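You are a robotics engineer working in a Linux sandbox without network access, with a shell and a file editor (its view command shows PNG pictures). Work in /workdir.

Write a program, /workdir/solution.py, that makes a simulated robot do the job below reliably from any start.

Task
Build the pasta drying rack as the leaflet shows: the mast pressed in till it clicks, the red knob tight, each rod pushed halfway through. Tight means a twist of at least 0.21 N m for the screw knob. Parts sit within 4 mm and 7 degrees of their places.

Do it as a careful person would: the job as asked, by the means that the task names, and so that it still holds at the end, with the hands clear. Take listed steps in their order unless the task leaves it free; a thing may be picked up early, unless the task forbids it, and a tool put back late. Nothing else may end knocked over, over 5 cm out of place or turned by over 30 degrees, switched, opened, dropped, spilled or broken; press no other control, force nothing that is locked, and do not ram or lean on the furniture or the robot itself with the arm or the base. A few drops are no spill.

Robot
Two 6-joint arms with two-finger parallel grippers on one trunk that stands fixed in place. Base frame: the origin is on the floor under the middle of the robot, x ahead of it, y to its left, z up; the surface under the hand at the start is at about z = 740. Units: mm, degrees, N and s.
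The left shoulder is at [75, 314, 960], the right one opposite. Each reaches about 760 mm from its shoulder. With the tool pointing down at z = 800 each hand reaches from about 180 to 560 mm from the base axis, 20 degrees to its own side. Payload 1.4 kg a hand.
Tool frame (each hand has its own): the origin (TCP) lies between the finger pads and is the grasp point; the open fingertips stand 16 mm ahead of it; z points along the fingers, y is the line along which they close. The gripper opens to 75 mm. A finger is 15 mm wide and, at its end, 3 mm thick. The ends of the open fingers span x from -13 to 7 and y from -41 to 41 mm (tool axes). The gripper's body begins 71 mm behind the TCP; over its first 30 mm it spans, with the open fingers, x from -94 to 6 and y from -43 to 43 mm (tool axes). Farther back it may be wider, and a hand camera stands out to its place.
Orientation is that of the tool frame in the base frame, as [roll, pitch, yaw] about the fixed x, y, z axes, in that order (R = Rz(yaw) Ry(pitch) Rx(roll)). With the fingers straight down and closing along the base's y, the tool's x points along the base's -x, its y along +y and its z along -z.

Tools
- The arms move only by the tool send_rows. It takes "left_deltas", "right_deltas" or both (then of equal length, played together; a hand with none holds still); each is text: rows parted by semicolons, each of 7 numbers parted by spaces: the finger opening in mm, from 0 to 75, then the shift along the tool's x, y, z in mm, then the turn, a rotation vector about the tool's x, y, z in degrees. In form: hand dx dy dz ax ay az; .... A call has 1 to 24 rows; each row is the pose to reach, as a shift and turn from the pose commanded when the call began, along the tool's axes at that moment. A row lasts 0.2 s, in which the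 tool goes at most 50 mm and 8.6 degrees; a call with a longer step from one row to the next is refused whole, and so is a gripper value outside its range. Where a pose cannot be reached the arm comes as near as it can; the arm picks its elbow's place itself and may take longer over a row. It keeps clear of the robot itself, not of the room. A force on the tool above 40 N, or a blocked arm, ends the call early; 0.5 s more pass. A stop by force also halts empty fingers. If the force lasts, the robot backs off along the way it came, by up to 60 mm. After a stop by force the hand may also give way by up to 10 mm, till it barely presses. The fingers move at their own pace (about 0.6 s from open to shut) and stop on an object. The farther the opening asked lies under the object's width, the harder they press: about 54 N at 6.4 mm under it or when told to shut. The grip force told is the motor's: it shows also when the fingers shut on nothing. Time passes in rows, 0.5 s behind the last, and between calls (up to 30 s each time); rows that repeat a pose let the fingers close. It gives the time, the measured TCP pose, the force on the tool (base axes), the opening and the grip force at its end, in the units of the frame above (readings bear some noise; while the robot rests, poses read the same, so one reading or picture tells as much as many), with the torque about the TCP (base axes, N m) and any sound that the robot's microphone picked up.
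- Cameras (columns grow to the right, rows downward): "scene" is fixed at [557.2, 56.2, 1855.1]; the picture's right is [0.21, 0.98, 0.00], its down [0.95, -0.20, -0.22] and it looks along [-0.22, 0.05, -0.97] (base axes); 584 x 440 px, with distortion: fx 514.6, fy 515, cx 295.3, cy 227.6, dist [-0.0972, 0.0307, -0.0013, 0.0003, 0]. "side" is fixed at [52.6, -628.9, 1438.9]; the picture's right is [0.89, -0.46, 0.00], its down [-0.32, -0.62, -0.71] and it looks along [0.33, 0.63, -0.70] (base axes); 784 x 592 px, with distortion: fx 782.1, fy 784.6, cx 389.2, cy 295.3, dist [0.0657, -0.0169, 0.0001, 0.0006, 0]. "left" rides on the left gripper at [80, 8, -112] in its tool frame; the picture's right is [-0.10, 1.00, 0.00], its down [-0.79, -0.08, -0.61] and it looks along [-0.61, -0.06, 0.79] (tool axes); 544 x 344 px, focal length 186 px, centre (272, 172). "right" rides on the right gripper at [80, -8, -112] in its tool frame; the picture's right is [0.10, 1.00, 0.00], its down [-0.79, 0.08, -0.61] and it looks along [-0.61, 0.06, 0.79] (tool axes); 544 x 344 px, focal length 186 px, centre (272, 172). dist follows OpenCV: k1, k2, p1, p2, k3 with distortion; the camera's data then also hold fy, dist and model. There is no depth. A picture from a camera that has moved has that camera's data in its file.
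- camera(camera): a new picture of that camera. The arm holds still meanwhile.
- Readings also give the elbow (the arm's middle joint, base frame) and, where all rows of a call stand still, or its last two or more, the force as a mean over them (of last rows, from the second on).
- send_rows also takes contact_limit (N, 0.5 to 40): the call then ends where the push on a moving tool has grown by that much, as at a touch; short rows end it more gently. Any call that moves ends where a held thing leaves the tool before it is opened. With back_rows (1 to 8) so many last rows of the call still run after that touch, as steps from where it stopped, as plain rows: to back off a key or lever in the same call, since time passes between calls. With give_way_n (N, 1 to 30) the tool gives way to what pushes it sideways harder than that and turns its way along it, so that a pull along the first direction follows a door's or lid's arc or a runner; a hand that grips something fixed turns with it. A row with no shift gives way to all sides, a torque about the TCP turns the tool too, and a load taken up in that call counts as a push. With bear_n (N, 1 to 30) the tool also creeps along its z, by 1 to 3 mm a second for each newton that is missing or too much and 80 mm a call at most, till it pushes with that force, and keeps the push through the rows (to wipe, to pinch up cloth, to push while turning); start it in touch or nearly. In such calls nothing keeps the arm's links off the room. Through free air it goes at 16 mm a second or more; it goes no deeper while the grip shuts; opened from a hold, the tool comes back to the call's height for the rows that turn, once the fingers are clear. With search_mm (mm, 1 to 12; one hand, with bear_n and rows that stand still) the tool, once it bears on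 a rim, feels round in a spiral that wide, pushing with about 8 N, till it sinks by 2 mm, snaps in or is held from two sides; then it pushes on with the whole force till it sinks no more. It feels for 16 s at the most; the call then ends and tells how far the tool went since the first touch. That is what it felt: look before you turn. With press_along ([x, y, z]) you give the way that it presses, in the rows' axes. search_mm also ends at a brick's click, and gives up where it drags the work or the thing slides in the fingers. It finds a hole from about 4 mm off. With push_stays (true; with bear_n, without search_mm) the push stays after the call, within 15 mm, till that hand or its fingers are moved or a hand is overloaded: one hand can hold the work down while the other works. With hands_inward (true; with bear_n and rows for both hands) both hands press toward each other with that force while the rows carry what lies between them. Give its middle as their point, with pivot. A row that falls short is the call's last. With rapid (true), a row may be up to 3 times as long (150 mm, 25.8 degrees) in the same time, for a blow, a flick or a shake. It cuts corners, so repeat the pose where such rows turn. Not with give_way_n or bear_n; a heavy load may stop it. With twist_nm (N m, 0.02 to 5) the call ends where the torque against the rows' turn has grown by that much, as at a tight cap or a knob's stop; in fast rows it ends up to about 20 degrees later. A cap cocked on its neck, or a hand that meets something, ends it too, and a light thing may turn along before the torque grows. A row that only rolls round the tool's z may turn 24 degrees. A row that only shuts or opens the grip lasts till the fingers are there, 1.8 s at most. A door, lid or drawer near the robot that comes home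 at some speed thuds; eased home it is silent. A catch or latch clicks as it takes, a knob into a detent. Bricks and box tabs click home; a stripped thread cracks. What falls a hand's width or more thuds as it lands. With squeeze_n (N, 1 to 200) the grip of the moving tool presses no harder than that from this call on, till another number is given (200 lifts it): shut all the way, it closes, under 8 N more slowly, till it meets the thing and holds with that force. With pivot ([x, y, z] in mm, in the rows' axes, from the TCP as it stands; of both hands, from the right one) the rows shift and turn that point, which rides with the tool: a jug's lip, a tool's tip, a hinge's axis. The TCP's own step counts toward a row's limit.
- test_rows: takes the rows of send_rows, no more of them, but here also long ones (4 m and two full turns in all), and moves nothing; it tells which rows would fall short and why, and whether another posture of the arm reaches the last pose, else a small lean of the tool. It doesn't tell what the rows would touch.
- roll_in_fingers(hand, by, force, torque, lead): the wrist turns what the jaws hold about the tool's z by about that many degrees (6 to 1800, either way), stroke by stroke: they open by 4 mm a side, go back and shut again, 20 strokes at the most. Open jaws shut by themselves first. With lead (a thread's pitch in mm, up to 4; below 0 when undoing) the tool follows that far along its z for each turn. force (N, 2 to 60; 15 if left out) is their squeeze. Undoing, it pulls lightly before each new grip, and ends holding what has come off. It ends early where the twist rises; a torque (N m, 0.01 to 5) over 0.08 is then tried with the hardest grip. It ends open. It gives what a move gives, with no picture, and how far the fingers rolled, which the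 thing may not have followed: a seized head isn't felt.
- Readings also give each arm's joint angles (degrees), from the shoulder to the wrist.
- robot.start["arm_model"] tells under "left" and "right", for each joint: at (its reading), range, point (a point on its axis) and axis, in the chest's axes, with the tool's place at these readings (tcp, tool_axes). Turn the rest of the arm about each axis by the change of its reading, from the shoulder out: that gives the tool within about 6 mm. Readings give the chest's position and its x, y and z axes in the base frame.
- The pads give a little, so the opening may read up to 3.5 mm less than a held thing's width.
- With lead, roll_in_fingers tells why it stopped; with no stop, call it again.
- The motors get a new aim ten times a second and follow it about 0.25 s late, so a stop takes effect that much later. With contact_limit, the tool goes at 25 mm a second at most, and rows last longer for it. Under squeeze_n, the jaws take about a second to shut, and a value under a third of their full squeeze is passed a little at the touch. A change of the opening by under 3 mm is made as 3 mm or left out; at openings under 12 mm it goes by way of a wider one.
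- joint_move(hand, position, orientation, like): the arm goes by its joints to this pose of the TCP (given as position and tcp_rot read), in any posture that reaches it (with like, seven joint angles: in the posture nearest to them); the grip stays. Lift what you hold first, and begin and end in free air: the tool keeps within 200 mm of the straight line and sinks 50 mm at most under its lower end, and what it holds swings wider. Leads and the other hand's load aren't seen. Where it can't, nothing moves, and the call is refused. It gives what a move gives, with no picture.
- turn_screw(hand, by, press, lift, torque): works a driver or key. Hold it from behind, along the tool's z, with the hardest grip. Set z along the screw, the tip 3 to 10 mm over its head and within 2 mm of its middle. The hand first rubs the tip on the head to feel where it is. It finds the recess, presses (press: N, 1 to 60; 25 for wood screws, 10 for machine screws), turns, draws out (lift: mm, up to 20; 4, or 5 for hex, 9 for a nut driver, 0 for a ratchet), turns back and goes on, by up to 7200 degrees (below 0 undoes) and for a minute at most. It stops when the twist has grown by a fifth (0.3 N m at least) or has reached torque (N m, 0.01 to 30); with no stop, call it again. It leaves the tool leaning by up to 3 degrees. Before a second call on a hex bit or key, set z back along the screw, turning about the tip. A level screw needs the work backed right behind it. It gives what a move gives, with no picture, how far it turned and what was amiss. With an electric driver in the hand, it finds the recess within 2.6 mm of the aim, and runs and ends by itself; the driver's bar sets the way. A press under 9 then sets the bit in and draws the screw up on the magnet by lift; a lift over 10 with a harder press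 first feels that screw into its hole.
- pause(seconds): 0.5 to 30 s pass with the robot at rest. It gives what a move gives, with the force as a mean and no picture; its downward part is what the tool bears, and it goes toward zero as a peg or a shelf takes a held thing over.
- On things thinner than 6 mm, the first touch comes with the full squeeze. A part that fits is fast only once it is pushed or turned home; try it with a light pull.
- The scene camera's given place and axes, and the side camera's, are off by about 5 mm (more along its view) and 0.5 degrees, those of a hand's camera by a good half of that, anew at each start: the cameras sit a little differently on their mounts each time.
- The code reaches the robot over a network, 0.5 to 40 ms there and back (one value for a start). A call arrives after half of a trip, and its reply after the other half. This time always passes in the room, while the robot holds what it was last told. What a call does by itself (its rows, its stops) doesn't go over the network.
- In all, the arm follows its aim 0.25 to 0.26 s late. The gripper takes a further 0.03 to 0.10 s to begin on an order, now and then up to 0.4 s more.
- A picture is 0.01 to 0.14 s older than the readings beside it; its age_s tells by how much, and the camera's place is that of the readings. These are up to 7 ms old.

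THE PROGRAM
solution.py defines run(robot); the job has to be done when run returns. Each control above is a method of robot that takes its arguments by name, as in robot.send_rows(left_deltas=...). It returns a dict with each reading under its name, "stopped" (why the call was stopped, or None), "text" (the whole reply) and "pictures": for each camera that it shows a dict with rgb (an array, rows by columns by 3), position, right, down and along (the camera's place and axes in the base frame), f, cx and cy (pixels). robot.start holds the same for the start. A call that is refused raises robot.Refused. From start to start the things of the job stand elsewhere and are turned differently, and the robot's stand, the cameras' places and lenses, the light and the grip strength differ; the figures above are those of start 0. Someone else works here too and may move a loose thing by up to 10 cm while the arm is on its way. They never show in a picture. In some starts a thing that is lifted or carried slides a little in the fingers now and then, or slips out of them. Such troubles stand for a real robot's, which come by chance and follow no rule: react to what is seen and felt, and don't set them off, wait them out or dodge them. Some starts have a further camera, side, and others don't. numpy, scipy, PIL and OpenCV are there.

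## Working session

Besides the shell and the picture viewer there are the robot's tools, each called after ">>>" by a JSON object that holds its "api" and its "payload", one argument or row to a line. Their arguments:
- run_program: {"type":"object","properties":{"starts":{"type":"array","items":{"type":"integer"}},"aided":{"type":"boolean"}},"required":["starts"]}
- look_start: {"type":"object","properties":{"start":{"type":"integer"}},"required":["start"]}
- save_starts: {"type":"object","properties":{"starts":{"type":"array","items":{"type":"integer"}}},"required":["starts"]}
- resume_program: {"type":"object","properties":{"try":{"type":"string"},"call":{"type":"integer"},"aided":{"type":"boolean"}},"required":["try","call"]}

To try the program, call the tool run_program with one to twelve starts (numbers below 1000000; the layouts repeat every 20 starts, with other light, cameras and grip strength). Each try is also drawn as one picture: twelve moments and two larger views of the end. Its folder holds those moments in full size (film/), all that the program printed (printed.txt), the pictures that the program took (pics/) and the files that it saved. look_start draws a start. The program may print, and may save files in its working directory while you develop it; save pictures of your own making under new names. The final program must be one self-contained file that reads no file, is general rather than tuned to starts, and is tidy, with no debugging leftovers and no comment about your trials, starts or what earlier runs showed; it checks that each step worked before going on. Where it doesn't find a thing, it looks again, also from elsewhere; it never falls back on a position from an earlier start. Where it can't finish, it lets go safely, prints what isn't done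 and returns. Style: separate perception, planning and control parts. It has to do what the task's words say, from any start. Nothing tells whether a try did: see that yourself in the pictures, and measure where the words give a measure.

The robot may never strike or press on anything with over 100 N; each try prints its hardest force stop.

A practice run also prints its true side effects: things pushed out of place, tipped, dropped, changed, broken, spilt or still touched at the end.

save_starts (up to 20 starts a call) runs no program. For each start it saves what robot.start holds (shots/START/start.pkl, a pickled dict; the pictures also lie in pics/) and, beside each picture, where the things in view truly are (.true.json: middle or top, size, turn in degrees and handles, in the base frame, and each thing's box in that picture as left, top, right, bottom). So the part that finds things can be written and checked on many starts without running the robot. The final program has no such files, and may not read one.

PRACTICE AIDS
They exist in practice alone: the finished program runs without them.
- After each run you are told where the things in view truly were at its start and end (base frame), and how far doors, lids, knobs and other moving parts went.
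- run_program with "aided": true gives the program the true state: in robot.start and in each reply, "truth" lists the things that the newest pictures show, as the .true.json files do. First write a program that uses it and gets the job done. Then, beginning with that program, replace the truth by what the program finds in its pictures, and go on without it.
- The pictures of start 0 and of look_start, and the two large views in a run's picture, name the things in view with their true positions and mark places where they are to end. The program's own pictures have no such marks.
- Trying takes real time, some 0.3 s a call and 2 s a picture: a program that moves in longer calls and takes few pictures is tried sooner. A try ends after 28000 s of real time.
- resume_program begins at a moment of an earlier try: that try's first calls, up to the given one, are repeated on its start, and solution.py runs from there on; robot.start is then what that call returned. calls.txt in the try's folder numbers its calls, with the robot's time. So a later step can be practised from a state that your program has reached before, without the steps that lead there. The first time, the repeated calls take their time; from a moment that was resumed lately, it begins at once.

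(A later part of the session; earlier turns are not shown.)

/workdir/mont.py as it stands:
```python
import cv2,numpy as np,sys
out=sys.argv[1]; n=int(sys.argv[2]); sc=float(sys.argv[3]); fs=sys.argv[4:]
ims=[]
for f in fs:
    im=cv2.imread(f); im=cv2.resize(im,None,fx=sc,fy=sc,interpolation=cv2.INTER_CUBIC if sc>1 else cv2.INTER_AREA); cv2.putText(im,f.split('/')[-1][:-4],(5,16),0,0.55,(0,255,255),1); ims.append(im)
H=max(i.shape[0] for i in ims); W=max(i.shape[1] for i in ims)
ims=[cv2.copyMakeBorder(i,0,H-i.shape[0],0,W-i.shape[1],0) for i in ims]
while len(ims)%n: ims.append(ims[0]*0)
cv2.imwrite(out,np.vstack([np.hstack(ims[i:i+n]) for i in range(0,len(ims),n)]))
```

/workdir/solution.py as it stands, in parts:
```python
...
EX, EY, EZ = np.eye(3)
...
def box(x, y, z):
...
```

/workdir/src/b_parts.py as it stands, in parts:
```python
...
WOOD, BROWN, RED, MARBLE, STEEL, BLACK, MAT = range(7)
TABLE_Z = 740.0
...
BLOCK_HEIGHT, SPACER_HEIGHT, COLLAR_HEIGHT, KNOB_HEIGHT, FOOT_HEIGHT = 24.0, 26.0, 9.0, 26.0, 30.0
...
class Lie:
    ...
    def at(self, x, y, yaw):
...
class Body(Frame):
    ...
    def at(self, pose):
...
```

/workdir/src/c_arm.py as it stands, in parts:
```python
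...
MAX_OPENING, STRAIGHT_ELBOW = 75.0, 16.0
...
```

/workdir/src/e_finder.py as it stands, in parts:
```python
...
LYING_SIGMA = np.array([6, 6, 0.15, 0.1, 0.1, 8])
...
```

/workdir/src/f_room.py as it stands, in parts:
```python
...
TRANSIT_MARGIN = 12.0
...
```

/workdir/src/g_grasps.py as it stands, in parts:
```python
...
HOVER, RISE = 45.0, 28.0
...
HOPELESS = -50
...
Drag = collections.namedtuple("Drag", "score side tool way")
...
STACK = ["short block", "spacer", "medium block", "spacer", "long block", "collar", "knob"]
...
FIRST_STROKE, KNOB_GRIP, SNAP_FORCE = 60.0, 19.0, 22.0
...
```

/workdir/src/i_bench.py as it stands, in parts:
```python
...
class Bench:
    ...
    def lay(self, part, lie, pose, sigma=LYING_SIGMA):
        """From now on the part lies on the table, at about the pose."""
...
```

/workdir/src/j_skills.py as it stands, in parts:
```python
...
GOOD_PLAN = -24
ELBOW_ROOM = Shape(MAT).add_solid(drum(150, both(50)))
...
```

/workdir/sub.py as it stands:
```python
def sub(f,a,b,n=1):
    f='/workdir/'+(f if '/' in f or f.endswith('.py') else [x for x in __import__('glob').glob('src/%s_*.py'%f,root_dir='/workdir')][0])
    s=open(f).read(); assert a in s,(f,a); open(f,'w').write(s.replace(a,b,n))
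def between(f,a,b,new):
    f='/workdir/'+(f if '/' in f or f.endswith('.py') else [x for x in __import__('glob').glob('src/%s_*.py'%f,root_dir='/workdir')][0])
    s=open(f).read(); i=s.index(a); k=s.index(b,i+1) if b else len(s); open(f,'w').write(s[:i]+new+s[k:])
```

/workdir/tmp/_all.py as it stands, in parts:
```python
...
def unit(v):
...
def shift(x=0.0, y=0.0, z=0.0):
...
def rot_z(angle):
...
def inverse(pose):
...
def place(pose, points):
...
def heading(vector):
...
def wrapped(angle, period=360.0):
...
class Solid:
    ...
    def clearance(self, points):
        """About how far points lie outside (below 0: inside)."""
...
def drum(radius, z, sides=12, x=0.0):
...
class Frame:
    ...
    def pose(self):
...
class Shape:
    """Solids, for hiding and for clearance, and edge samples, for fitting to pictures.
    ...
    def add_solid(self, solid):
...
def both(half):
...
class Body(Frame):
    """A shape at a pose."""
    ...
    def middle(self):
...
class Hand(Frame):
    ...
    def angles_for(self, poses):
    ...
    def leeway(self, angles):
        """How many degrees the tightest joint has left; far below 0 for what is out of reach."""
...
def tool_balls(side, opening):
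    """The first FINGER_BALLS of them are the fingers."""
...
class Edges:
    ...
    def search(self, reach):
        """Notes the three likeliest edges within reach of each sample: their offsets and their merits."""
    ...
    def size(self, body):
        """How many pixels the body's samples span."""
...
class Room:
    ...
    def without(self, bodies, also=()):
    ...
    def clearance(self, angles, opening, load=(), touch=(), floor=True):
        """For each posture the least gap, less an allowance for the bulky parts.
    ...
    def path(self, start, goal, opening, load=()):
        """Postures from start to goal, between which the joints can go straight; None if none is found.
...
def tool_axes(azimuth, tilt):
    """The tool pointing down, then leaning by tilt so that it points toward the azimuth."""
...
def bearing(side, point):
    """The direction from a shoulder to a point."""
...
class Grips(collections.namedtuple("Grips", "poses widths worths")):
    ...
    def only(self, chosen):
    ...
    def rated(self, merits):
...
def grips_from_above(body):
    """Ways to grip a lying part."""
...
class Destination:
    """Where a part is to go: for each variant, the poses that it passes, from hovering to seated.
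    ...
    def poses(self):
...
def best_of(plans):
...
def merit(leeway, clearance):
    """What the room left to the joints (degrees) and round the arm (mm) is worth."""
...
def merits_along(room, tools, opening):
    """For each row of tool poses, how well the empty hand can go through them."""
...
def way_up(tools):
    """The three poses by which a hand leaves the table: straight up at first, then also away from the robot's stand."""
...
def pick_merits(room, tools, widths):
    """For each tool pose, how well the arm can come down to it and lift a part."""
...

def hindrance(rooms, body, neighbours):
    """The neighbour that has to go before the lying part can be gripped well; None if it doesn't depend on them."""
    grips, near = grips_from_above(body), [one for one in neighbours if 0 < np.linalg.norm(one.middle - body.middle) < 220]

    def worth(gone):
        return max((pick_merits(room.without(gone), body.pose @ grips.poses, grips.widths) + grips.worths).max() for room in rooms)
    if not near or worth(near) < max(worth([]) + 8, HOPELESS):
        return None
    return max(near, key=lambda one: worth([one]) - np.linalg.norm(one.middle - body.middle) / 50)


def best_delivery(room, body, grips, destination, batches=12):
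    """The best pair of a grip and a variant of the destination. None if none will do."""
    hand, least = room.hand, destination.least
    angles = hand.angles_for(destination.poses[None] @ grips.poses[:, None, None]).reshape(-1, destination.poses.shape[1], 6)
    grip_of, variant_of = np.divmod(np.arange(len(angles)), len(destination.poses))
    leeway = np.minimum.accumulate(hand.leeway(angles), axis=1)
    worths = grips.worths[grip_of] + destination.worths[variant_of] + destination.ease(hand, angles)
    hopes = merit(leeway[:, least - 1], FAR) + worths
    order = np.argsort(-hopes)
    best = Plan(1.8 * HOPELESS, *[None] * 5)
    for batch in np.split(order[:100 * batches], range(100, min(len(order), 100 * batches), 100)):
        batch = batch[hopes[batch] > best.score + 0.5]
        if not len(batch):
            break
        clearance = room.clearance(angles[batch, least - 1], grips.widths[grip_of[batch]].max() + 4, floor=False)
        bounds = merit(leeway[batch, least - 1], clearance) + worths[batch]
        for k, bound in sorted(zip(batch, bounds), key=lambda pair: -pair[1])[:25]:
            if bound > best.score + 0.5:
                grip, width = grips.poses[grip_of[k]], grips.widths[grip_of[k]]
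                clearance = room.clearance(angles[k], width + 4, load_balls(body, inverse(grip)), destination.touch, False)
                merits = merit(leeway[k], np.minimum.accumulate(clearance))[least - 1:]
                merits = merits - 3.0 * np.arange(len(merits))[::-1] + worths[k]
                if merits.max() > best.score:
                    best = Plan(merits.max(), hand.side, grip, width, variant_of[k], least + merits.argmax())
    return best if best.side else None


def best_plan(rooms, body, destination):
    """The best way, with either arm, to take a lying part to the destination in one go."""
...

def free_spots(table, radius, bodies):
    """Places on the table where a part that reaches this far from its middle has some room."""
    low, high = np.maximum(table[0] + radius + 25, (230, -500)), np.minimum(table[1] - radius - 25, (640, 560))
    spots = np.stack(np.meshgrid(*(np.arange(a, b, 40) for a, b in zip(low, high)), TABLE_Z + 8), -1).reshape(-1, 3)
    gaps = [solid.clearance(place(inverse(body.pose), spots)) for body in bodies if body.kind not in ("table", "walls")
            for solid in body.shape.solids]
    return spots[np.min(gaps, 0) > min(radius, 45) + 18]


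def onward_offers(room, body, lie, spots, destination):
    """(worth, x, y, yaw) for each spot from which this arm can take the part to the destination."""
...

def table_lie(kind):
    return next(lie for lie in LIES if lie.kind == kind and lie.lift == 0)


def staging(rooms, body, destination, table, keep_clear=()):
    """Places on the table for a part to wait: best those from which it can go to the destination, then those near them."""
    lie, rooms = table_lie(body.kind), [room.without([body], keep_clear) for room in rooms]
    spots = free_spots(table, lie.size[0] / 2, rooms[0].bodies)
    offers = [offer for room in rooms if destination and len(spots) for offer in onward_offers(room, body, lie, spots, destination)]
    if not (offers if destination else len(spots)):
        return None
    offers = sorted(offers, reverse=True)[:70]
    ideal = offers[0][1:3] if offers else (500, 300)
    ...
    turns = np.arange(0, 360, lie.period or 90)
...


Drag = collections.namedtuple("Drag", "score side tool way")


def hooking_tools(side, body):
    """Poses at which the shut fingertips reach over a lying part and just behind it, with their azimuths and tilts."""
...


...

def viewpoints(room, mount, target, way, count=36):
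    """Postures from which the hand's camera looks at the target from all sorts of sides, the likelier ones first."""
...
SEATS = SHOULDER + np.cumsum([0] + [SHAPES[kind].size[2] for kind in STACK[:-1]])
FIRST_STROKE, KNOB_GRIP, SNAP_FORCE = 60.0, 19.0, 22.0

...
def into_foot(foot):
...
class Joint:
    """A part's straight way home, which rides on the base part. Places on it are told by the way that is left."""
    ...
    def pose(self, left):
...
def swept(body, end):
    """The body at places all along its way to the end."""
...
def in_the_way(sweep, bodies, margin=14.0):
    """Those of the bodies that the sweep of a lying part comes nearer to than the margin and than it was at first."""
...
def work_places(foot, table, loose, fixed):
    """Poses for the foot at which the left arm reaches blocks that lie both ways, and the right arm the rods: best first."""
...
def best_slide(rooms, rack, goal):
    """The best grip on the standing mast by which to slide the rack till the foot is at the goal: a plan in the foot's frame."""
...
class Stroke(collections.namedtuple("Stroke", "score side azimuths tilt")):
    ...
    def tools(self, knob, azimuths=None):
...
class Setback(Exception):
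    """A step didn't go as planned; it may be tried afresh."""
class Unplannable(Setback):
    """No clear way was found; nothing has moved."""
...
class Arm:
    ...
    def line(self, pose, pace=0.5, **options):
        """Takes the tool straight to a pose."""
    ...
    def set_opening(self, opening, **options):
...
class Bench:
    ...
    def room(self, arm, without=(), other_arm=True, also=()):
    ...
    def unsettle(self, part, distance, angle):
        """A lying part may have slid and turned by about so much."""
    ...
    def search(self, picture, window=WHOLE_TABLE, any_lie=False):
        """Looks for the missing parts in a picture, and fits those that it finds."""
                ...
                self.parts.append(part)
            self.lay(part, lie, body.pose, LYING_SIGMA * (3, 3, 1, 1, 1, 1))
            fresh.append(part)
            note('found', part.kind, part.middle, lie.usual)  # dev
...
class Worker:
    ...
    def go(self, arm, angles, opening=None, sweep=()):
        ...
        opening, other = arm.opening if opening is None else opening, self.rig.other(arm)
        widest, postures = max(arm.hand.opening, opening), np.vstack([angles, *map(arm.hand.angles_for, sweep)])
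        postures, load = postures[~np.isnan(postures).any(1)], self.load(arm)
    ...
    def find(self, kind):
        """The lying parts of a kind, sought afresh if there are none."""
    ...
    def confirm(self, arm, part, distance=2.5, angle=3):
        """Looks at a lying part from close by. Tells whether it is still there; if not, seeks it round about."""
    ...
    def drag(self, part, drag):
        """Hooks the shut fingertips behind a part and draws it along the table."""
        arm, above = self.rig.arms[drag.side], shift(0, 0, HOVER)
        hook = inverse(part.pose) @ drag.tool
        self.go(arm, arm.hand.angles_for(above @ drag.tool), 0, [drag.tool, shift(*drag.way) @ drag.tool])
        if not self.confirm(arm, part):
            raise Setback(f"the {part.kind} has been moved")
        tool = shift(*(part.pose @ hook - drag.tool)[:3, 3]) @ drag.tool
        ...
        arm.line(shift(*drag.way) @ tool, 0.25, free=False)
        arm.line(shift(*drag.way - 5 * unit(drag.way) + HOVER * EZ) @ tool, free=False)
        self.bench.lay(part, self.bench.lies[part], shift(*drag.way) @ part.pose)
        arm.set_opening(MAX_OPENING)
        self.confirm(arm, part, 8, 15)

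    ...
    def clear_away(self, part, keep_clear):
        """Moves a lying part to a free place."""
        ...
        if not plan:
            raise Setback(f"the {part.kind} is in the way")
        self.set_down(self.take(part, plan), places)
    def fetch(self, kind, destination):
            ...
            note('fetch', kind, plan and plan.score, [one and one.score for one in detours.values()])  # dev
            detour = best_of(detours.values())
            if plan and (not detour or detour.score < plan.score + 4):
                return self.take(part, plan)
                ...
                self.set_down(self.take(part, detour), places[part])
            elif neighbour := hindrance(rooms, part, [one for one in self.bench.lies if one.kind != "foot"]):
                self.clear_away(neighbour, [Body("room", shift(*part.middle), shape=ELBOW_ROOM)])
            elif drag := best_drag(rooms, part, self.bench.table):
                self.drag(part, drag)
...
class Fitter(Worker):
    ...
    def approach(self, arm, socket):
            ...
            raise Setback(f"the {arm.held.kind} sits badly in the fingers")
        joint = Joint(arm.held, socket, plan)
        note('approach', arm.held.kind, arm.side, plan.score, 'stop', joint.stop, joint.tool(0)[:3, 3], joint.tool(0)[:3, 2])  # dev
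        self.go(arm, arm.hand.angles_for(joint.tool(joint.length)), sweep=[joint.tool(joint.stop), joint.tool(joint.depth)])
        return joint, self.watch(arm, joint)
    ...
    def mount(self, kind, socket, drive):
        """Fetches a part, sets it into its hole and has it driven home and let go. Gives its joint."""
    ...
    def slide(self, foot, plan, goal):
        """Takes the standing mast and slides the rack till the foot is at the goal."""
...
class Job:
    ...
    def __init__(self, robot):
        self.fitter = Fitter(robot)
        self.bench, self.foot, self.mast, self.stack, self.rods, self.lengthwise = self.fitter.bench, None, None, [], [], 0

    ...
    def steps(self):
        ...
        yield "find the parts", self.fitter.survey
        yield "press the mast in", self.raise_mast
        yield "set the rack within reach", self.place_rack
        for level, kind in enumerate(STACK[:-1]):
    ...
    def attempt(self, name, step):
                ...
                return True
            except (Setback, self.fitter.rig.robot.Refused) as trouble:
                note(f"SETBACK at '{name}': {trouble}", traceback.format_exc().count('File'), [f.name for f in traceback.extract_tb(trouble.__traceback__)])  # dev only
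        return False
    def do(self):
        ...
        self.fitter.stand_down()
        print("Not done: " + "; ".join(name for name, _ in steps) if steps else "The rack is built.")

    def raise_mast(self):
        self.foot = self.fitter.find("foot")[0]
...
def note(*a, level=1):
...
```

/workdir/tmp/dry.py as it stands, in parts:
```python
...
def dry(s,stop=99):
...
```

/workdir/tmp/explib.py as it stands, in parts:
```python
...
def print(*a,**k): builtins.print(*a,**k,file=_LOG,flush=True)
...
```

View /workdir/tmp/a.png

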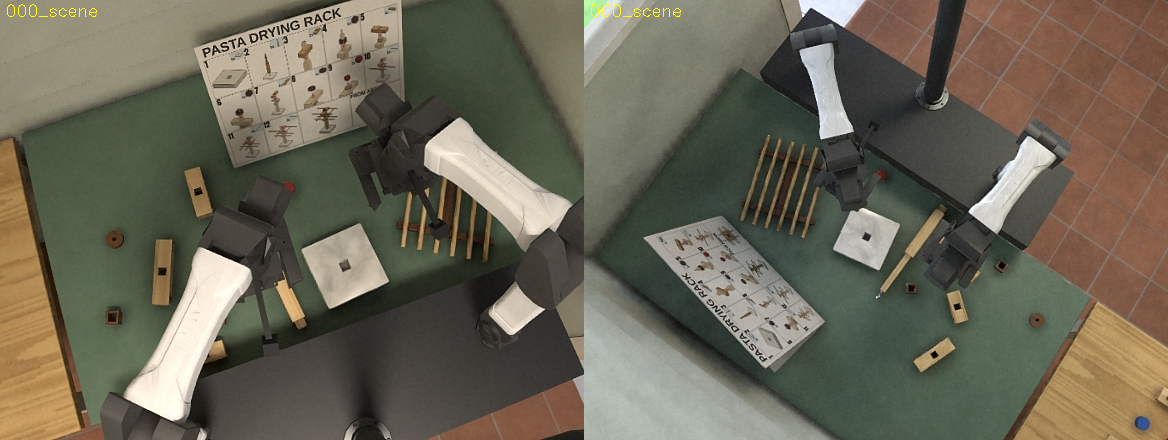

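```bash
cd /workdir && cat > tmp/ed3.py <<'E'
from sub import *
between('g','def hindrance(rooms','def best_delivery','''def graspability(rooms, body, gone=(), also=()):
    """What the best grip on a lying part is worth, with some bodies gone and others added."""
    grips = grips_from_above(body)
    return max((pick_merits(room.without(gone, also), body.pose @ grips.poses, grips.widths) + grips.worths).max() for room in rooms)


def hindrance(rooms, body, neighbours):
    """The neighbour that has to go before the lying part can be gripped well; None if it doesn't depend on them."""
    near = [one for one in neighbours if 0 < np.linalg.norm(one.middle - body.middle) < 220]
    if not near or graspability(rooms, body, near) < max(graspability(rooms, body) + 8, HOPELESS):
        return None
    return max(near, key=lambda one: graspability(rooms, body, [one]) - np.linalg.norm(one.middle - body.middle) / 50)


''')
between('g','def hooking_tools','def viewpoints','''def hooking_tools(body, azimuth):
    """Poses at which the shut fingertips reach toward the azimuth over a lying part and just behind it, with their drawbacks."""
    corners, ahead, rows = place(body.pose, body.shape.corners), rot_z(azimuth)[:2, 0], []
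    rim, height = ConvexHull(corners[:, :2]).equations, max(corners[:, 2].max() - 9, TABLE_Z + 7)
    edge = np.min(-(rim[:, :2] @ body.middle[:2] + rim[:, 2]) / np.maximum(rim[:, :2] @ ahead, 1e-6))
    for tilt, roll in itertools.product((-30, -15, 0, 15, 25, 35, 45, 55, 62), range(-135, 181, 45)):
        overhang = max(tilt + 40 * (abs(roll) > 90), 0)
        tip = np.r_[body.middle[:2] + ahead * (edge + 12 + overhang / 8 + 6 * (abs(roll) > 90)), height]
        if overhang < 63:
            rows.append((shift(*tip) @ tool_axes(azimuth, tilt) @ rot_z(roll) @ shift(0, 0, -16), overhang / 8))
    return map(np.array, zip(*rows))


def best_drag(rooms, body, table):
    """The best way to draw a part that can't be gripped to where it can."""
    drags, others = [], [room.without([body]) for room in rooms]
    for azimuth, length in itertools.product(heading(body.pose[:2, 0] + body.pose[:2, 2]) + np.arange(0, 360, 22.5), (70, 120)):
        way = -length * rot_z(azimuth)[:3, 0]
        end, (tools, drawbacks) = body.at(shift(*way) @ body.pose), hooking_tools(body, azimuth)
        inward = [np.minimum(corners - table[0], table[1] - corners).min()
                  for corners in (place(one.pose, body.shape.corners)[:, :2] for one in (body, end))]
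        if inward[1] < min(inward[0], 20):
            continue
        steps = [shift(0, 0, RISE), shift(), shift(*way / 2), shift(*way), shift(*way + RISE * EZ)]
        merits = [merits_along(room, np.stack([step @ tools for step in steps], 1), 0) - drawbacks for room in others]
        arm, tool = np.unravel_index(np.argmax(merits), np.shape(merits))
        if merits[arm][tool] > HOPELESS:
            bumps = in_the_way(swept(body, end.pose), [one for one in others[arm].bodies if one.kind not in ("table", "walls")], 2)
            score = merits[arm][tool] + max(graspability(others, end), -45) - length / 50 - 25 * bool(bumps)
            drags.append(Drag(score, others[arm].hand.side, tools[tool], way))
    return best_of(drags)


''')
sub('j','arm, above = self.rig.arms[drag.side], shift(0, 0, HOVER)','arm, above = self.rig.arms[drag.side], shift(0, 0, RISE)')
sub('j','arm.line(shift(*drag.way - 5 * unit(drag.way) + HOVER * EZ) @ tool, free=False)','arm.line(shift(*drag.way - 5 * unit(drag.way) + RISE * EZ) @ tool, free=False)')
sub('j','''        arm.set_opening(MAX_OPENING)
        self.confirm(arm, part, 8, 15)''','''        self.confirm(arm, part, 8, 15)''')
sub('g','''FIRST_STROKE, KNOB_GRIP''','''BUILT_RACK = (Shape(WOOD).add_solid(box(both(70), both(70), (0, FOOT_HEIGHT))).add_solid(drum(20, (0, 340)))
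              .add_solid(drum(70, (180, 305))))
FIRST_STROKE, KNOB_GRIP''')
sub('l','''        yield "press the mast in", self.raise_mast
''','''        yield "make room for the rack", self.make_room
        yield "press the mast in", self.raise_mast
''')
between('l','    def raise_mast(self):','        self.lengthwise =','''    def make_room(self):
        """Lays the parts elsewhere that the rack would keep the hands from."""
        foot = self.fitter.find("foot")[0]
        racks = [Body("rack", goal, shape=BUILT_RACK) for goal in work_places(foot, self.bench.table, [], self.bench.fittings)[:1]]
        for part in [part for part in self.bench.lies if part.kind in STACK]:
            rooms = self.bench.rooms()
            if graspability(rooms, part, [foot], racks) < min(graspability(rooms, part) - 8, GOOD_PLAN):
                with contextlib.suppress(Unplannable):
                    self.fitter.clear_away(part, racks)

    def raise_mast(self):
        self.foot = self.fitter.find("foot")[0]
        self.mast = self.fitter.mount("mast", into_foot(self.foot), self.fitter.press).part

    def place_rack(self):
        fitter, bench = self.fitter, self.bench
        loose = [part for part in bench.lies if part is not self.foot]
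        for goal in work_places(self.foot, bench.table, loose, bench.fittings)[:12]:
            sweep, rooms = swept(self.foot, goal), bench.rooms()
            blocking = in_the_way(sweep, loose)
            plan = best_slide([room.without(blocking) for room in rooms], self.rack, goal)
            note('goal', goal[:2, 3], heading(goal[:3, 0]), 'from', self.foot.middle, heading(self.foot.pose[:3, 0]), [b.kind for b in blocking], plan and (plan.score, plan.side))  # dev
            if plan and all(graspability(rooms, part) > HOPELESS for part in blocking):
                for part in blocking:
                    fitter.clear_away(part, sweep)
                fitter.slide(self.foot, plan, goal)
                break
''')
sub('j','raise Setback(f"the {part.kind} is in the way")','raise Unplannable(f"the {part.kind} is in the way")')
E
python3 tmp/ed3.py; sed -i 's/print(s,.cpu %.0f.%(time.process_time()-T),. | ..join(out)/print(s,"cpu %.0f"%(time.process_time()-T),"|".join(out)/' tmp/dry.py
cat > tmp/dryall.sh <<'E'
#!/bin/bash
# usage: dryall.sh starts...   -> tmp/dry_out.txt
cd /workdir; rm -f tmp/dry_?.txt; a=(); b=(); i=0; for s in "$@"; do if (( i++ % 2 )); then b+=($s); else a+=($s); fi; done
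./py tmp/dry.py ${a[@]} > tmp/dry_a.txt 2>&1 & ./py tmp/dry.py ${b[@]} > tmp/dry_b.txt 2>&1; wait
cat tmp/dry_a.txt tmp/dry_b.txt > tmp/dry_out.txt
python3 - <<'P'
import re
for blk in re.split(r'\n(?=\d+ cpu)',open('/workdir/tmp/dry_out.txt').read()):
    head=blk.split(' ',3)[:3]; items=re.split(r'\|',blk)
    low=[i.strip() for i in items if re.search(r' -([3-9]\d|2[5-9])\b',i) and i.strip().startswith(('take','->'))]
    odd=[re.sub(r'\s+',' ',i)[:150] for i in items if any(w in i for w in ('SETBACK','DRAG','!limit','Traceback','MISSING'))]
    print(*head,'OK' if 'is built' in blk else 'FAIL','sets',blk.count('SET '),low,odd)
P
E
chmod +x tmp/dryall.sh; tmp/dryall.sh $(seq 0 19)
```

```text
0 cpu 31 OK sets 1 [] []
2 cpu 21 OK sets 1 [] []
4 cpu 26 OK sets 0 [] []
6 cpu 23 OK sets 2 [] []
8 cpu 26 OK sets 3 ['take spacer l -26'] []
10 cpu 27 OK sets 2 [] []
12 cpu 51 OK sets 4 [] []
14 cpu 23 OK sets 2 [] []
16 cpu 14 FAIL sets 0 [] ['16 cpu 14 DRAG mast [569.00 134.00] [67.00 -21.00] -2', 'DRAG mast [636.00 113.00] [-67.00 21.00] -8', 'DRAG mast [569.00 134.00] [67.00 -21.00] -2', 'DRAG mast [636.00 113.00] [-67.00 21.00] -8', 'DRAG mast [569.00 134.00] [67.00 -21.00] -2', 'DRAG mast [636.00 113.00] [-67.00 21.00] -8', " SETBACK at 'press the mast in': the mast can't be gripped 4 ['attempt', 'raise_mast', 'mount', 'fetch']", 'DRAG mast [569.00 134.00] [67.00 -21.00] -2', 'DRAG mast [636.00 113.00] [-67.00 21.00] -8', 'DRAG mast [569.00 134.00] [67.00 -21.00] -2', 'DRAG mast [636.00 113.00] [-67.00 21.00] -8', 'DRAG mast [569.00 134.00] [67.00 -21.00] -2', 'DRAG mast [636.00 113.00] [-67.00 21.00] -8', " SETBACK at 'press the mast in': the mast can't be gripped 4 ['attempt', 'raise_mast', 'mount', 'fetch']"]
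18 cpu 30 OK sets 2 [] []
1 cpu 11 FAIL sets 0 [] ['DRAG short block [210.00 246.00] [42.00 -112.00] -45', " SETBACK at 'put the short block on': no clear path 7 ['attempt', 'stack_up', 'mount', 'fetch', '<lambda>', 'drag', 'go']", 'DRAG short block [210.00 246.00] [2.00 70.00] -60', 'DRAG short block [212.00 316.00] [48.00 -51.00] -22', " SETBACK at 'put the short block on': no clear path 7 ['attempt', 'stack_up', 'mount', 'fetch', '<lambda>', 'drag', 'go']"]
3 cpu 23 OK sets 1 [] []
5 cpu 8 FAIL sets 0 [] ['DRAG spacer [746.00 84.00] [-68.00 15.00] -32', " SETBACK at 'put the spacer on': no clear path 7 ['attempt', 'stack_up', 'mount', 'fetch', '<lambda>', 'drag', 'go']", 'DRAG spacer [746.00 84.00] [-57.00 40.00] -35', " SETBACK at 'put the spacer on': no clear path 7 ['attempt', 'stack_up', 'mount', 'fetch', '<lambda>', 'drag', 'go']"]
7 cpu 37 OK sets 3 [] []
9 cpu 31 OK sets 1 ['take rod r -42'] []
11 cpu 30 OK sets 2 ['take mast l -27'] ['DRAG medium block [697.00 266.00] [-102.00 -63.00] -16']
13 cpu 30 OK sets 1 [] []
15 cpu 27 OK sets 0 ['take rod r -44', '-> r -37'] []
17 cpu 26 OK sets 1 ['take rod r -25'] []
19 cpu 28 OK sets 1 [] []
```

```bash
cd /workdir && cat > tmp/ed4.py <<'E'
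from sub import *
sub('j','''        widest, postures = max(arm''','''        if opening < arm.opening and self.bench.room(arm).clearance(arm.hand.angles, opening) > TRANSIT_MARGIN:
            arm.set_opening(opening)
        widest, postures = max(arm''')
E
python3 tmp/ed4.py; cat > tmp/p4.py <<'E'
import sys; sys.path.insert(0,'/workdir/tmp')
from dry import *
def why(r,e,opening,load=(),floor=False):
    c=[]
    for s in r.solids:
        r1=copy.copy(r); r1.solids=[s]; c.append((r1.clearance(e,opening,load,floor=floor)[0],s[0].kind))
    r1.solids=[]; c.append((r1.clearance(e,opening,load)[0]-0.01,'self'))
    return ['%s %.0f'%(k,v) for v,k in sorted(c)[:3]]
if __name__=='__main__':
    j=dry(1,4); b=j.bench; part=b.loose('short block')[0]; rooms=[r.without([part]) for r in b.rooms()]
    for az in (178,200,156,133):
        tools,dr=hooking_tools(part,az)
        for r in rooms:
            a=r.hand.angles_for(tools); lw=r.hand.leeway(a); c=r.clearance(a,0,floor=False); k=np.where(lw>1.5,c,-99).argmax()
            print(az,r.hand.side,(lw>1.5).sum(),tools[k][:3,3],tools[k][:3,2],a[k],why(r,a[k],0))
    j=dry(16,2); b=j.bench; part=b.loose('mast')[0]; rooms=b.rooms(); d=into_foot(b.loose('foot')[0])
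    print(part.middle,heading(part.pose[:3,2]),graspability(rooms,part),best_plan(rooms,part,d))
    rs=[r.without([part]) for r in rooms]; spots=free_spots(b.table,158,rs[0].bodies); print(len(spots),b.table)
    for r in rs:
        o=onward_offers(r,part,table_lie('mast'),spots,d); print(len(o),sorted(o)[-2:])
    pl=staging(rooms,part,d,b.table); print(pl and best_plan(rooms,part,pl))
E
./py tmp/p4.py | cut -c1-300;  python3 mont.py tmp/a.png 1 1.3 shots/16/pics/*scene.png
```

```text
1 cpu 4 take mast l -17|-> l -13 |goal [350.00 20.00] 91 from [286.00 -90.00] 95 [] -8 left|
    The rack is built.
178 left 26 [185.70 246.85 766.31] [-0.71 0.02 -0.71] [-3.11 39.55 128.52 56.92 0.78 -90.78] ['stand 7', 'spacer 19', 'long block 25']
178 right 0 [164.78 247.58 768.86] [0.50 -0.02 -0.87] [84.76 71.06 42.58 64.49 29.95 131.26] ['stand -51', 'stand -48', 'self 30']
200 left 34 [185.83 237.20 766.31] [-0.66 -0.24 -0.71] [-14.27 39.53 126.21 53.83 23.46 64.28] ['stand 7', 'spacer 12', 'table 26']
200 right 10 [168.01 230.72 770.45] [0.24 0.09 -0.97] [78.54 78.68 24.20 69.17 12.76 57.65] ['stand -41', 'stand 2', 'self 30']
156 left 22 [186.50 256.46 766.31] [-0.65 0.29 -0.71] [-11.49 40.61 125.56 58.14 -8.81 -81.08] ['stand 7', 'spacer 16', 'table 26']
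156 right 0 [167.37 264.98 768.86] [0.46 -0.20 -0.87] [85.57 nan nan nan 28.11 157.31] ['self -99', 'collar -99', 'foot -99']
133 left 29 [188.33 269.23 766.31] [-0.48 0.52 -0.71] [-20.17 32.17 133.41 56.16 -18.61 -115.32] ['stand 4', 'table 26', 'spacer 26']
133 right 14 [188.71 268.84 764.18] [-0.56 0.60 -0.57] [65.24 76.77 43.16 31.67 -49.31 -9.51] ['stand 9', 'spacer 11', 'table 20']
16 cpu 1 
    The rack is built.
[569.00 134.00 754.00] 5.0000000000004885 -3.046722516012843 None
15 [[315.00 -643.00]
 [1017.00 575.00]]
0 []
0 []
None
```

View /workdir/tmp/a.png

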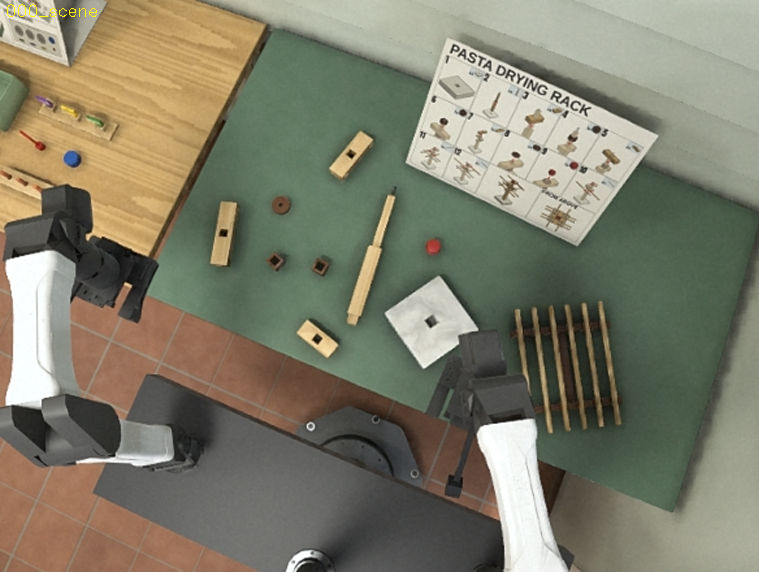

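```bash
cd /workdir && cat > tmp/p5.py <<'E'
import sys; sys.path.insert(0,'/workdir/tmp')
from p4 import *
j=dry(16,2); b=j.bench; part=b.loose('mast')[0]; rooms=b.rooms(); d=into_foot(b.loose('foot')[0])
g=grips_from_above(part)
for r in rooms:
    pm=pick_merits(r,part.pose@g.poses,g.widths); r0=r.without([part]); rows=[]
    for k in range(len(pm)):
        p=best_delivery(r0,part,g.only([k]),d)
        if p: rows.append((round(p.score),round(pm[k]),round(g.poses[k][2,3]),round(np.degrees(np.arcsin(g.poses[k][2,2]))),int(np.sign(g.poses[k][2,0])),p.variant))
    print(r.hand.side,len(rows),sorted(rows)[::-1][:14])
    print('  by pick',sorted(rows,key=lambda r:-r[1]-r[0])[:6])
    k=[k for k in range(len(pm)) if round(g.poses[k][2,3])in range(120,140) and abs(g.poses[k][2,2])<.3 and g.poses[k][2,0]<0]
    for kk in k:
        a=r.hand.angles_for(way_up(part.pose@g.poses[kk])); print('   ',(part.pose@g.poses[kk])[:3,3],(part.pose@g.poses[kk])[:3,2],a[0],r.hand.leeway(a),why(r,a[0],50))
E
./py tmp/p5.py | cut -c1-500
```

```text
16 cpu 2 
    The rack is built.
left 32 [(-9, -114, 155, -44, -1, np.int64(1)), (-10, -114, 135, -44, -1, np.int64(1)), (-13, -114, 152, -35, -1, np.int64(1)), (-13, -114, 132, -35, -1, np.int64(1)), (-13, -114, 110, -44, -1, np.int64(1)), (-14, -114, 107, -35, -1, np.int64(1)), (-15, -114, 155, -44, -1, np.int64(1)), (-15, -114, 135, -44, -1, np.int64(1)), (-15, -114, 77, -35, -1, np.int64(1)), (-16, -114, 150, -25, -1, np.int64(1)), (-16, -114, 130, -25, -1, np.int64(1)), (-16, -114, 110, -44, -1, np.int64(1)), (-17, -114, 1
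  by pick [(-9, -114, 155, -44, -1, np.int64(1)), (-10, -114, 135, -44, -1, np.int64(1)), (-13, -114, 110, -44, -1, np.int64(1)), (-13, -114, 132, -35, -1, np.int64(1)), (-13, -114, 152, -35, -1, np.int64(1)), (-14, -114, 107, -35, -1, np.int64(1))]
    [539.68 131.44 761.28] [-0.26 -0.02 -0.97] [-15.92 nan nan nan 5.30 -20.26] [-99.00 -99.00 -99.00] ['self -99', 'collar -99', 'foot -99']
    [539.27 131.40 760.22] [-0.09 -0.01 -1.00] [-16.92 nan nan nan 1.86 -21.85] [-99.00 -99.00 -99.00] ['self -99', 'collar -99', 'foot -99']
    [538.97 131.37 759.96] [0.09 0.01 -1.00] [-18.10 76.82 30.81 67.78 -1.96 -23.02] [9.87 6.13 -99.00] ['mast 9', 'mast 16', 'table 25']
    [538.65 131.34 760.51] [0.26 0.02 -0.97] [-19.44 61.16 61.80 43.33 -6.15 -23.70] [30.53 29.25 28.14] ['mast 9', 'mast 16', 'table 25']
right 78 [(-4, -114, 135, -44, -1, np.int64(1)), (-4, -114, 110, -44, -1, np.int64(1)), (-5, -114, 155, -44, -1, np.int64(1)), (-5, -114, 80, -44, -1, np.int64(1)), (-7, -114, 132, -35, -1, np.int64(1)), (-7, -114, 50, -44, -1, np.int64(1)), (-8, -114, 152, -35, -1, np.int64(1)), (-8, -114, 107, -35, -1, np.int64(1)), (-9, -114, 160, -55, 1, np.int64(1)), (-9, -114, 140, -55, 1, np.int64(1)), (-9, -114, 77, -35, -1, np.int64(1)), (-10, -114, 138, -50, 1, np.int64(1)), (-10, -114, 135, -44, -1, n
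  by pick [(-4, -114, 110, -44, -1, np.int64(1)), (-4, -114, 135, -44, -1, np.int64(1)), (-5, -114, 80, -44, -1, np.int64(1)), (-5, -114, 155, -44, -1, np.int64(1)), (-7, -114, 50, -44, -1, np.int64(1)), (-7, -114, 132, -35, -1, np.int64(1))]
    [539.68 131.44 761.28] [-0.26 -0.02 -0.97] [37.84 nan nan nan -8.07 31.95] [-99.00 -99.00 -99.00] ['self -99', 'collar -99', 'foot -99']
    [539.27 131.40 760.22] [-0.09 -0.01 -1.00] [39.09 nan nan nan -2.80 33.98] [-99.00 -99.00 -99.00] ['self -99', 'collar -99', 'foot -99']
    [538.97 131.37 759.96] [0.09 0.01 -1.00] [40.49 nan nan nan 2.90 35.39] [-99.00 -99.00 -99.00] ['self -99', 'collar -99', 'foot -99']
    [538.65 131.34 760.51] [0.26 0.02 -0.97] [42.05 nan nan nan 8.97 36.10] [-99.00 -99.00 -99.00] ['self -99', 'collar -99', 'foot -99']
```

```bash
cd /workdir && cat > tmp/ed5.py <<'E'
from sub import *
between('g','def free_spots','def table_lie','''def free_spots(table, bodies):
    """Places on the table that have some room round them."""
    low, high = np.maximum(table[0] + 50, (230, -500)), np.minimum(table[1] - 50, (640, 560))
    spots = np.stack(np.meshgrid(*(np.arange(a, b, 40) for a, b in zip(low, high)), TABLE_Z + 8), -1).reshape(-1, 3)
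    gaps = [solid.clearance(place(inverse(body.pose), spots)) for body in bodies if body.kind not in ("table", "walls")
            for solid in body.shape.solids]
    return spots[np.min(gaps, 0) > 45]


def inland(table, body, poses):
    """How far within the table's edges the body would lie at the poses."""
    corners = body.shape.corners @ np.swapaxes(poses[..., :2, :3], -1, -2) + poses[..., None, :2, 3]
    return np.minimum(corners - table[0], table[1] - corners).min((-2, -1))


def onward_offers(room, body, lie, spots, destination, table):
    """(worth, x, y, yaw) for places from which this arm can take the part to the destination, with flat and with steep grips."""
    sample, offers = body.at(lie.at(0, 0, 0)), []
    grips = grips_from_above(sample)
    lens_heights = (sample.pose @ grips.poses @ (*tool_balls("left", 0)[-1, :3], 1))[:, 2] - TABLE_Z
    grips = grips.rated(merit(90, lens_heights - 19))
    leans = np.digitize(-(sample.pose @ grips.poses)[:, 2, 0], np.sin(np.radians([-30, -10, 25])))
    for plan in filter(None, (best_delivery(room, sample, grips.only(leans == lean), destination, 4) for lean in np.unique(leans))):
        azimuth, offs = heading(-(sample.pose @ plan.grip)[:3, 0]), (0, -30, 30, -65, 65)
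        options = [(*spot[:2], bearing(plan.side, spot) + off - azimuth) for spot in spots for off in offs]
        poses = np.array([lie.at(*option) for option in options])
        merits = pick_merits(room, poses @ plan.grip, plan.width) + 2 * HOPELESS * (inland(table, body, poses) < 20)
        best = merits.reshape(len(spots), -1).argmax(1) + len(offs) * np.arange(len(spots))
        offers += sorted((merits[k] + plan.score, *options[k]) for k in best if merits[k] > HOPELESS)[-30:]
    return offers


''')
between('g','    spots = free_spots(table, lie.size','Drag = coll','''    spots = free_spots(table, rooms[0].bodies)
    offers = [offer for room in rooms if destination and len(spots) for offer in onward_offers(room, body, lie, spots, destination, table)]
    if not (offers if destination else len(spots)):
        return None
    offers = sorted(offers, reverse=True)[:120]
    ideal = offers[0][1:3] if offers else (500, 300)
    distances = np.linalg.norm(spots[:, :2] - ideal, axis=1)
    offers += [(-45 * bool(offers) - distances[k] / 25, *spots[k, :2], bearing("left", spots[k]) + off)
               for k in np.argsort(distances)[::3] for off in np.arange(0, lie.period or 1, 60)]
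    alike = [(yaw, rot_z(roll)) for yaw in np.arange(0, 360, lie.period or 90) for roll in range(0, 360, 90 if body.kind == "mast" else 360)]
    poses = np.array([lie.at(x, y, yaw + extra) @ roll for _, x, y, yaw in offers for extra, roll in alike])
    worths, safe = np.repeat([offer[0] for offer in offers], len(alike)), inland(table, body, poses) > 19
    return Destination(np.stack([shift(0, 0, HOVER) @ poses, poses], 1)[safe], worths=worths[safe]) if safe.any() else None


''')
sub('g','"score side tool way")','"score side tool way bumps")')
between('g','def best_drag','def viewpoints','''def best_drag(rooms, body, table, loose):
    """The best way to draw a part that can't be gripped to where it can. The loose parts that it would bump into have to go first."""
    drags, things = [], [one for one in rooms[0].bodies if one is not body and one.kind not in ("table", "walls")]
    for azimuth, length in itertools.product(heading(body.pose[:2, 0] + body.pose[:2, 2]) + np.arange(0, 360, 22.5), (70, 120)):
        way = -length * rot_z(azimuth)[:3, 0]
        end, (tools, drawbacks) = body.at(shift(*way) @ body.pose), hooking_tools(body, azimuth)
        bumps = in_the_way(swept(body, end.pose), things, 6)
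        if inland(table, body, end.pose) < min(inland(table, body, body.pose), 20) or not set(bumps) <= set(loose):
            continue
        steps, others = [shift(0, 0, RISE), shift(), shift(*way / 2), shift(*way), shift(*way + RISE * EZ)], [body, *bumps]
        merits = [merits_along(room.without(others), np.stack([step @ tools for step in steps], 1), 0) - drawbacks for room in rooms]
        arm, tool = np.unravel_index(np.argmax(merits), np.shape(merits))
        if merits[arm][tool] > HOPELESS and all(graspability(rooms, one) > HOPELESS for one in bumps):
            score = merits[arm][tool] + max(graspability(rooms, end, others), -45) - length / 50 - 8 * len(bumps)
            drags.append(Drag(score, rooms[arm].hand.side, tools[tool], way, bumps))
    return best_of(drags)


''')
sub('j','''        hook = inverse(part.pose) @ drag.tool
''','''        hook = inverse(part.pose) @ drag.tool
        for neighbour in drag.bumps:
            self.clear_away(neighbour, [*swept(part, shift(*drag.way) @ part.pose), Body("room", shift(*part.middle), shape=ELBOW_ROOM)])
''')
sub('j','''            elif neighbour := hindrance(rooms, part, [one for one in self.bench.lies if one.kind != "foot"]):''','''            elif neighbour := hindrance(rooms, part, loose):''')
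sub('j','''best_drag(rooms, part, self.bench.table):''','''best_drag(rooms, part, self.bench.table, loose):''')
sub('j','''            detour = best_of(detours.values())
''','''            detour, loose = best_of(detours.values()), [one for one in self.bench.lies if one.kind != "foot"]
''')
E
python3 tmp/ed5.py; tmp/dryall.sh 16 1 5 11 9 15 0 18; cut -c1-700 tmp/dry_out.txt
```

```text
16 cpu 22 OK sets 1 [] []
5 cpu 47 OK sets 2 ['take spacer l -25'] ['DRAG spacer [746.00 84.00] [-68.00 15.00] -32']
9 cpu 35 OK sets 2 [] []
0 cpu 31 OK sets 1 [] []
1 cpu 34 OK sets 1 [] ['DRAG short block [210.00 246.00] [42.00 -112.00] -27']
11 cpu 25 OK sets 3 [] ['DRAG medium block [697.00 266.00] [-102.00 -63.00] -15']
15 cpu 32 OK sets 2 [] []
18 cpu 38 OK sets 3 [] []
16 cpu 22 take mast l -26|SET [355.00 410.00]|take mast l -22|-> l -19 |goal [410.00 40.00] -82 from [477.00 -34.00] -123 [] -8 left|take short  l -15|-> l -7 |take spacer l -12|-> l -10 stop15|take medium l -7|-> l -2 |take spacer l -11|-> l -8 |take long b l -7|-> l -3 |take collar l -12|-> l -10 |take knob r -6|-> r -3 |stroke l 48 120|take rod r -16|-> r -11 |take rod r -8|-> r -1 |take rod r -11|-> r -4 |take rod r -6|-> r -1 |take rod r -8|-> r -1 |take rod r -7|-> r -0 |
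    The rack is built.
5 cpu 47 take mast r -11|SET [354.00 -298.00]|take mast r -8|-> r -5 |goal [390.00 40.00] 7 from [499.00 -106.00] -26 [] -8 right|take short  r -17|-> r -13 |take spacer l -12|-> l -9 stop15|take medium l -6|-> l -2 |DRAG spacer [746.00 84.00] [-68.00 15.00] -32|take spacer l -25|-> l -14 |take long b l -8|-> l -3 |take collar l -12|-> l -10 |take knob r -6|-> r -3 |stroke l 48 120|take rod r -11|SET [343.00 206.00]|take rod l -7|-> l -1 |take rod r -8|-> r -3 |take rod r -10|-> r -2 |take rod r -6|-> r -1 |take rod r -9|-> r -2 |take rod r -7|-> r -0 |
    The rack is built.
9 cpu 35 take mast l -18|-> l -14 |goal [390.00 20.00] 5 from [488.00 -90.00] 10 ['collar'] -9 left|take collar l -3|SET [510.00 300.00]|take short  l -8|-> l -5 |take spacer l -13|-> l -10 stop15|take medium r -6|-> r -1 |take spacer l -15|-> l -6 |take long b l -11|-> l -4 |take collar l -12|-> l -10 |take knob l -5|-> l -3 |stroke l 48 120|take rod r -11|SET [328.00 252.00]|take rod l -7|-> l -1 |take rod r -8|-> r -3 |take rod r -10|-> r -3 |take rod r -6|-> r -1 |take rod r -11|-> r -3 |take rod r -7|-> r -0 |
    The rack is built.
0 cpu 31 take mast l -11|-> l -7 |goal [350.00 20.00] -89 from [339.00 57.00] -92 [] -9 right|take short  l -11|SET [270.00 500.00]|take short  l -7|-> l -3 |take spacer l -12|-> l -9 stop15|take medium l -9|-> l -6 stop15|take spacer l -14|-> l -8 |take long b l -10|-> l -4 |take collar l -12|-> l -10 |take knob r -6|-> r -3 |stroke l 44 120|take rod l -20|-> l -2 |take rod r -7|-> r -2 |take rod r -17|-> r -9 |take rod r -8|-> r -1 |take rod r -13|-> r -6 |take rod r -8|-> r -1 |
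    The rack is built.
1 cpu 34 take mast l -17|-> l -13 |goal [350.00 20.00] 91 from [286.00 -90.00] 95 [] -8 left|DRAG short block [210.00 246.00] [42.00 -112.00] -27|take spacer l -5|SET [553.00 300.00]|take short  l -8|-> l -3 |take spacer l -12|-> l -9 stop15|take medium l -6|-> l -2 |take spacer l -14|-> l -12 |take long b l -7|-> l -3 |take collar l -12|-> l -10 |take knob r -5|-> r -3 |stroke l 44 120|take rod l -24|-> l -15 |take rod r -7|-> r -2 |take rod r -16|-> r -9 |take rod r -7|-> r -1 |take rod r -15|-> r -6 |take rod r -8|-> r -1 |
    The rack is built.
11 cpu 25 take short  l -4|SET [473.00 300.00]|take mast r -18|SET [379.00 -256.00]|take mast r -15|-> r -12 |goal [410.00 40.00] -82 from [598.00 -76.00] -37 ['knob'] -7 right|take knob l -5|SET [513.00 380.00]|take short  l -22|-> l -3 |take spacer l -12|-> l -10 stop15|DRAG medium block [697.00 266.00] [-102.00 -63.00] -15|take medium l -9|-> l -4 |take spacer l -13|-> l -8 |take long b l -7|-> l -3 |take collar l -12|-> l -10 |take knob l -5|-> l -3 |stroke l 48 120|take rod r -16|-> r -11 |take rod r -8|-> r -1 |take rod r -12|-> r -5 |take rod r -6|-> r -1 |take rod r -8|-> r -1 |take rod r -7|-> r -0 |
    The rack is built.
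15 cpu 32 take mast r -16|SET [321.00 -304.00]|take mast r -14|-> r -11 |goal [350.00 0.00] 89 from [539.00 -101.00] 48 [] -9 right|take short  l -14|-> l -5 |take spacer l -12|-> l -9 stop15|take medium l -12|-> l -9 |take spacer l -17|-> l -9 |take long b l -14|-> l -8 |take collar l -12|-> l -10 |take knob r -6|-> r -3 |stroke l 48 120|take rod r -16|-> r -9 |take rod r -7|-> r -2 |take rod r -10|-> r -3 |take rod r -6|-> r -1 |take rod r -19|SET [333.00 -290.00]|take rod r -13|-> r -6 |take rod r -8|-> r -1 |
    The rack is built.
18 cpu 38 take mast l -16|SET [253.00 426.00]|take mast l -12|-> l -7 |goal [370.00 0.00] 1 from [464.00 -103.00] -2 [] -9 left|take short  l -23|-> l -6 |take spacer l -12|-> l -10 stop15|take medium l -20|-> l -13 stop30|take spacer r -13|-> r -6 |take long b r -8|-> r -4 |take collar l -12|-> l -10 |take knob l -5|-> l -3 |stroke r 48 120|take rod r -7|SET [282.00 120.00]|take rod l -7|-> l -1 |take rod r -8|-> r -0 |take rod r -10|-> r -3 |take rod r -6|-> r -1 |take rod r -9|SET [239.00 -178.00]|take rod l -6|-> l -1 |take rod r -7|-> r -0 |
    The rack is built.
```

```bash
cd /workdir && cat > tmp/ed6.py <<'E'
from sub import *
sub('g','''    for azimuth, length in itertools.product(heading(body.pose[:2, 0] + body.pose[:2, 2]) + np.arange(0, 360, 22.5), (70, 120)):
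''','''    for askew, length in itertools.product(np.arange(0, 360, 22.5), (70, 120)):
        azimuth = heading(body.pose[:2, 0] + body.pose[:2, 2]) + askew
''')
sub('g','''            drags.append(Drag(score, rooms''','''            score -= abs(wrapped(askew, 90)) / 2.5 * (body.shape.size.max() > 50)
            drags.append(Drag(score, rooms''')
sub('l','except (Setback, self.fitter.rig.robot.Refused) as trouble:','except Exception as trouble:')
sub('l',"traceback.format_exc().count('File'), [f.name","'' if isinstance(trouble, Setback) else traceback.format_exc(), [f.name")
sub('i','''            self.lay(part, lie, body.pose, LYING_SIGMA * (3, 3, 1, 1, 1, 1))
''','''            turns = [body.pose @ rot_z(yaw) for yaw in (range(0, 360, 90) if part.kind == "foot" else (0,))]
            self.lay(part, lie, max(turns, key=lambda pose: pose[:3, 0] @ part.pose[:3, 0]), LYING_SIGMA * (3, 3, 1, 1, 1, 1))
''')
sub('k','''        joint = Joint(arm.held, socket, plan)
''','''        joint = Joint(arm.held, socket, plan)
        self.bench.unsettle(self.bench.loose("foot")[0], 0.7, 0.5)
''')
E
python3 tmp/ed6.py; python3 build.py dev; tmp/dryall.sh 1 11
```

```text
2942 lines
1 cpu 32 OK sets 1 [] ['DRAG short block [210.00 246.00] [42.00 -112.00] -36']
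11 cpu 33 OK sets 3 [] ['DRAG medium block [697.00 266.00] [-102.00 -63.00] -24']
```

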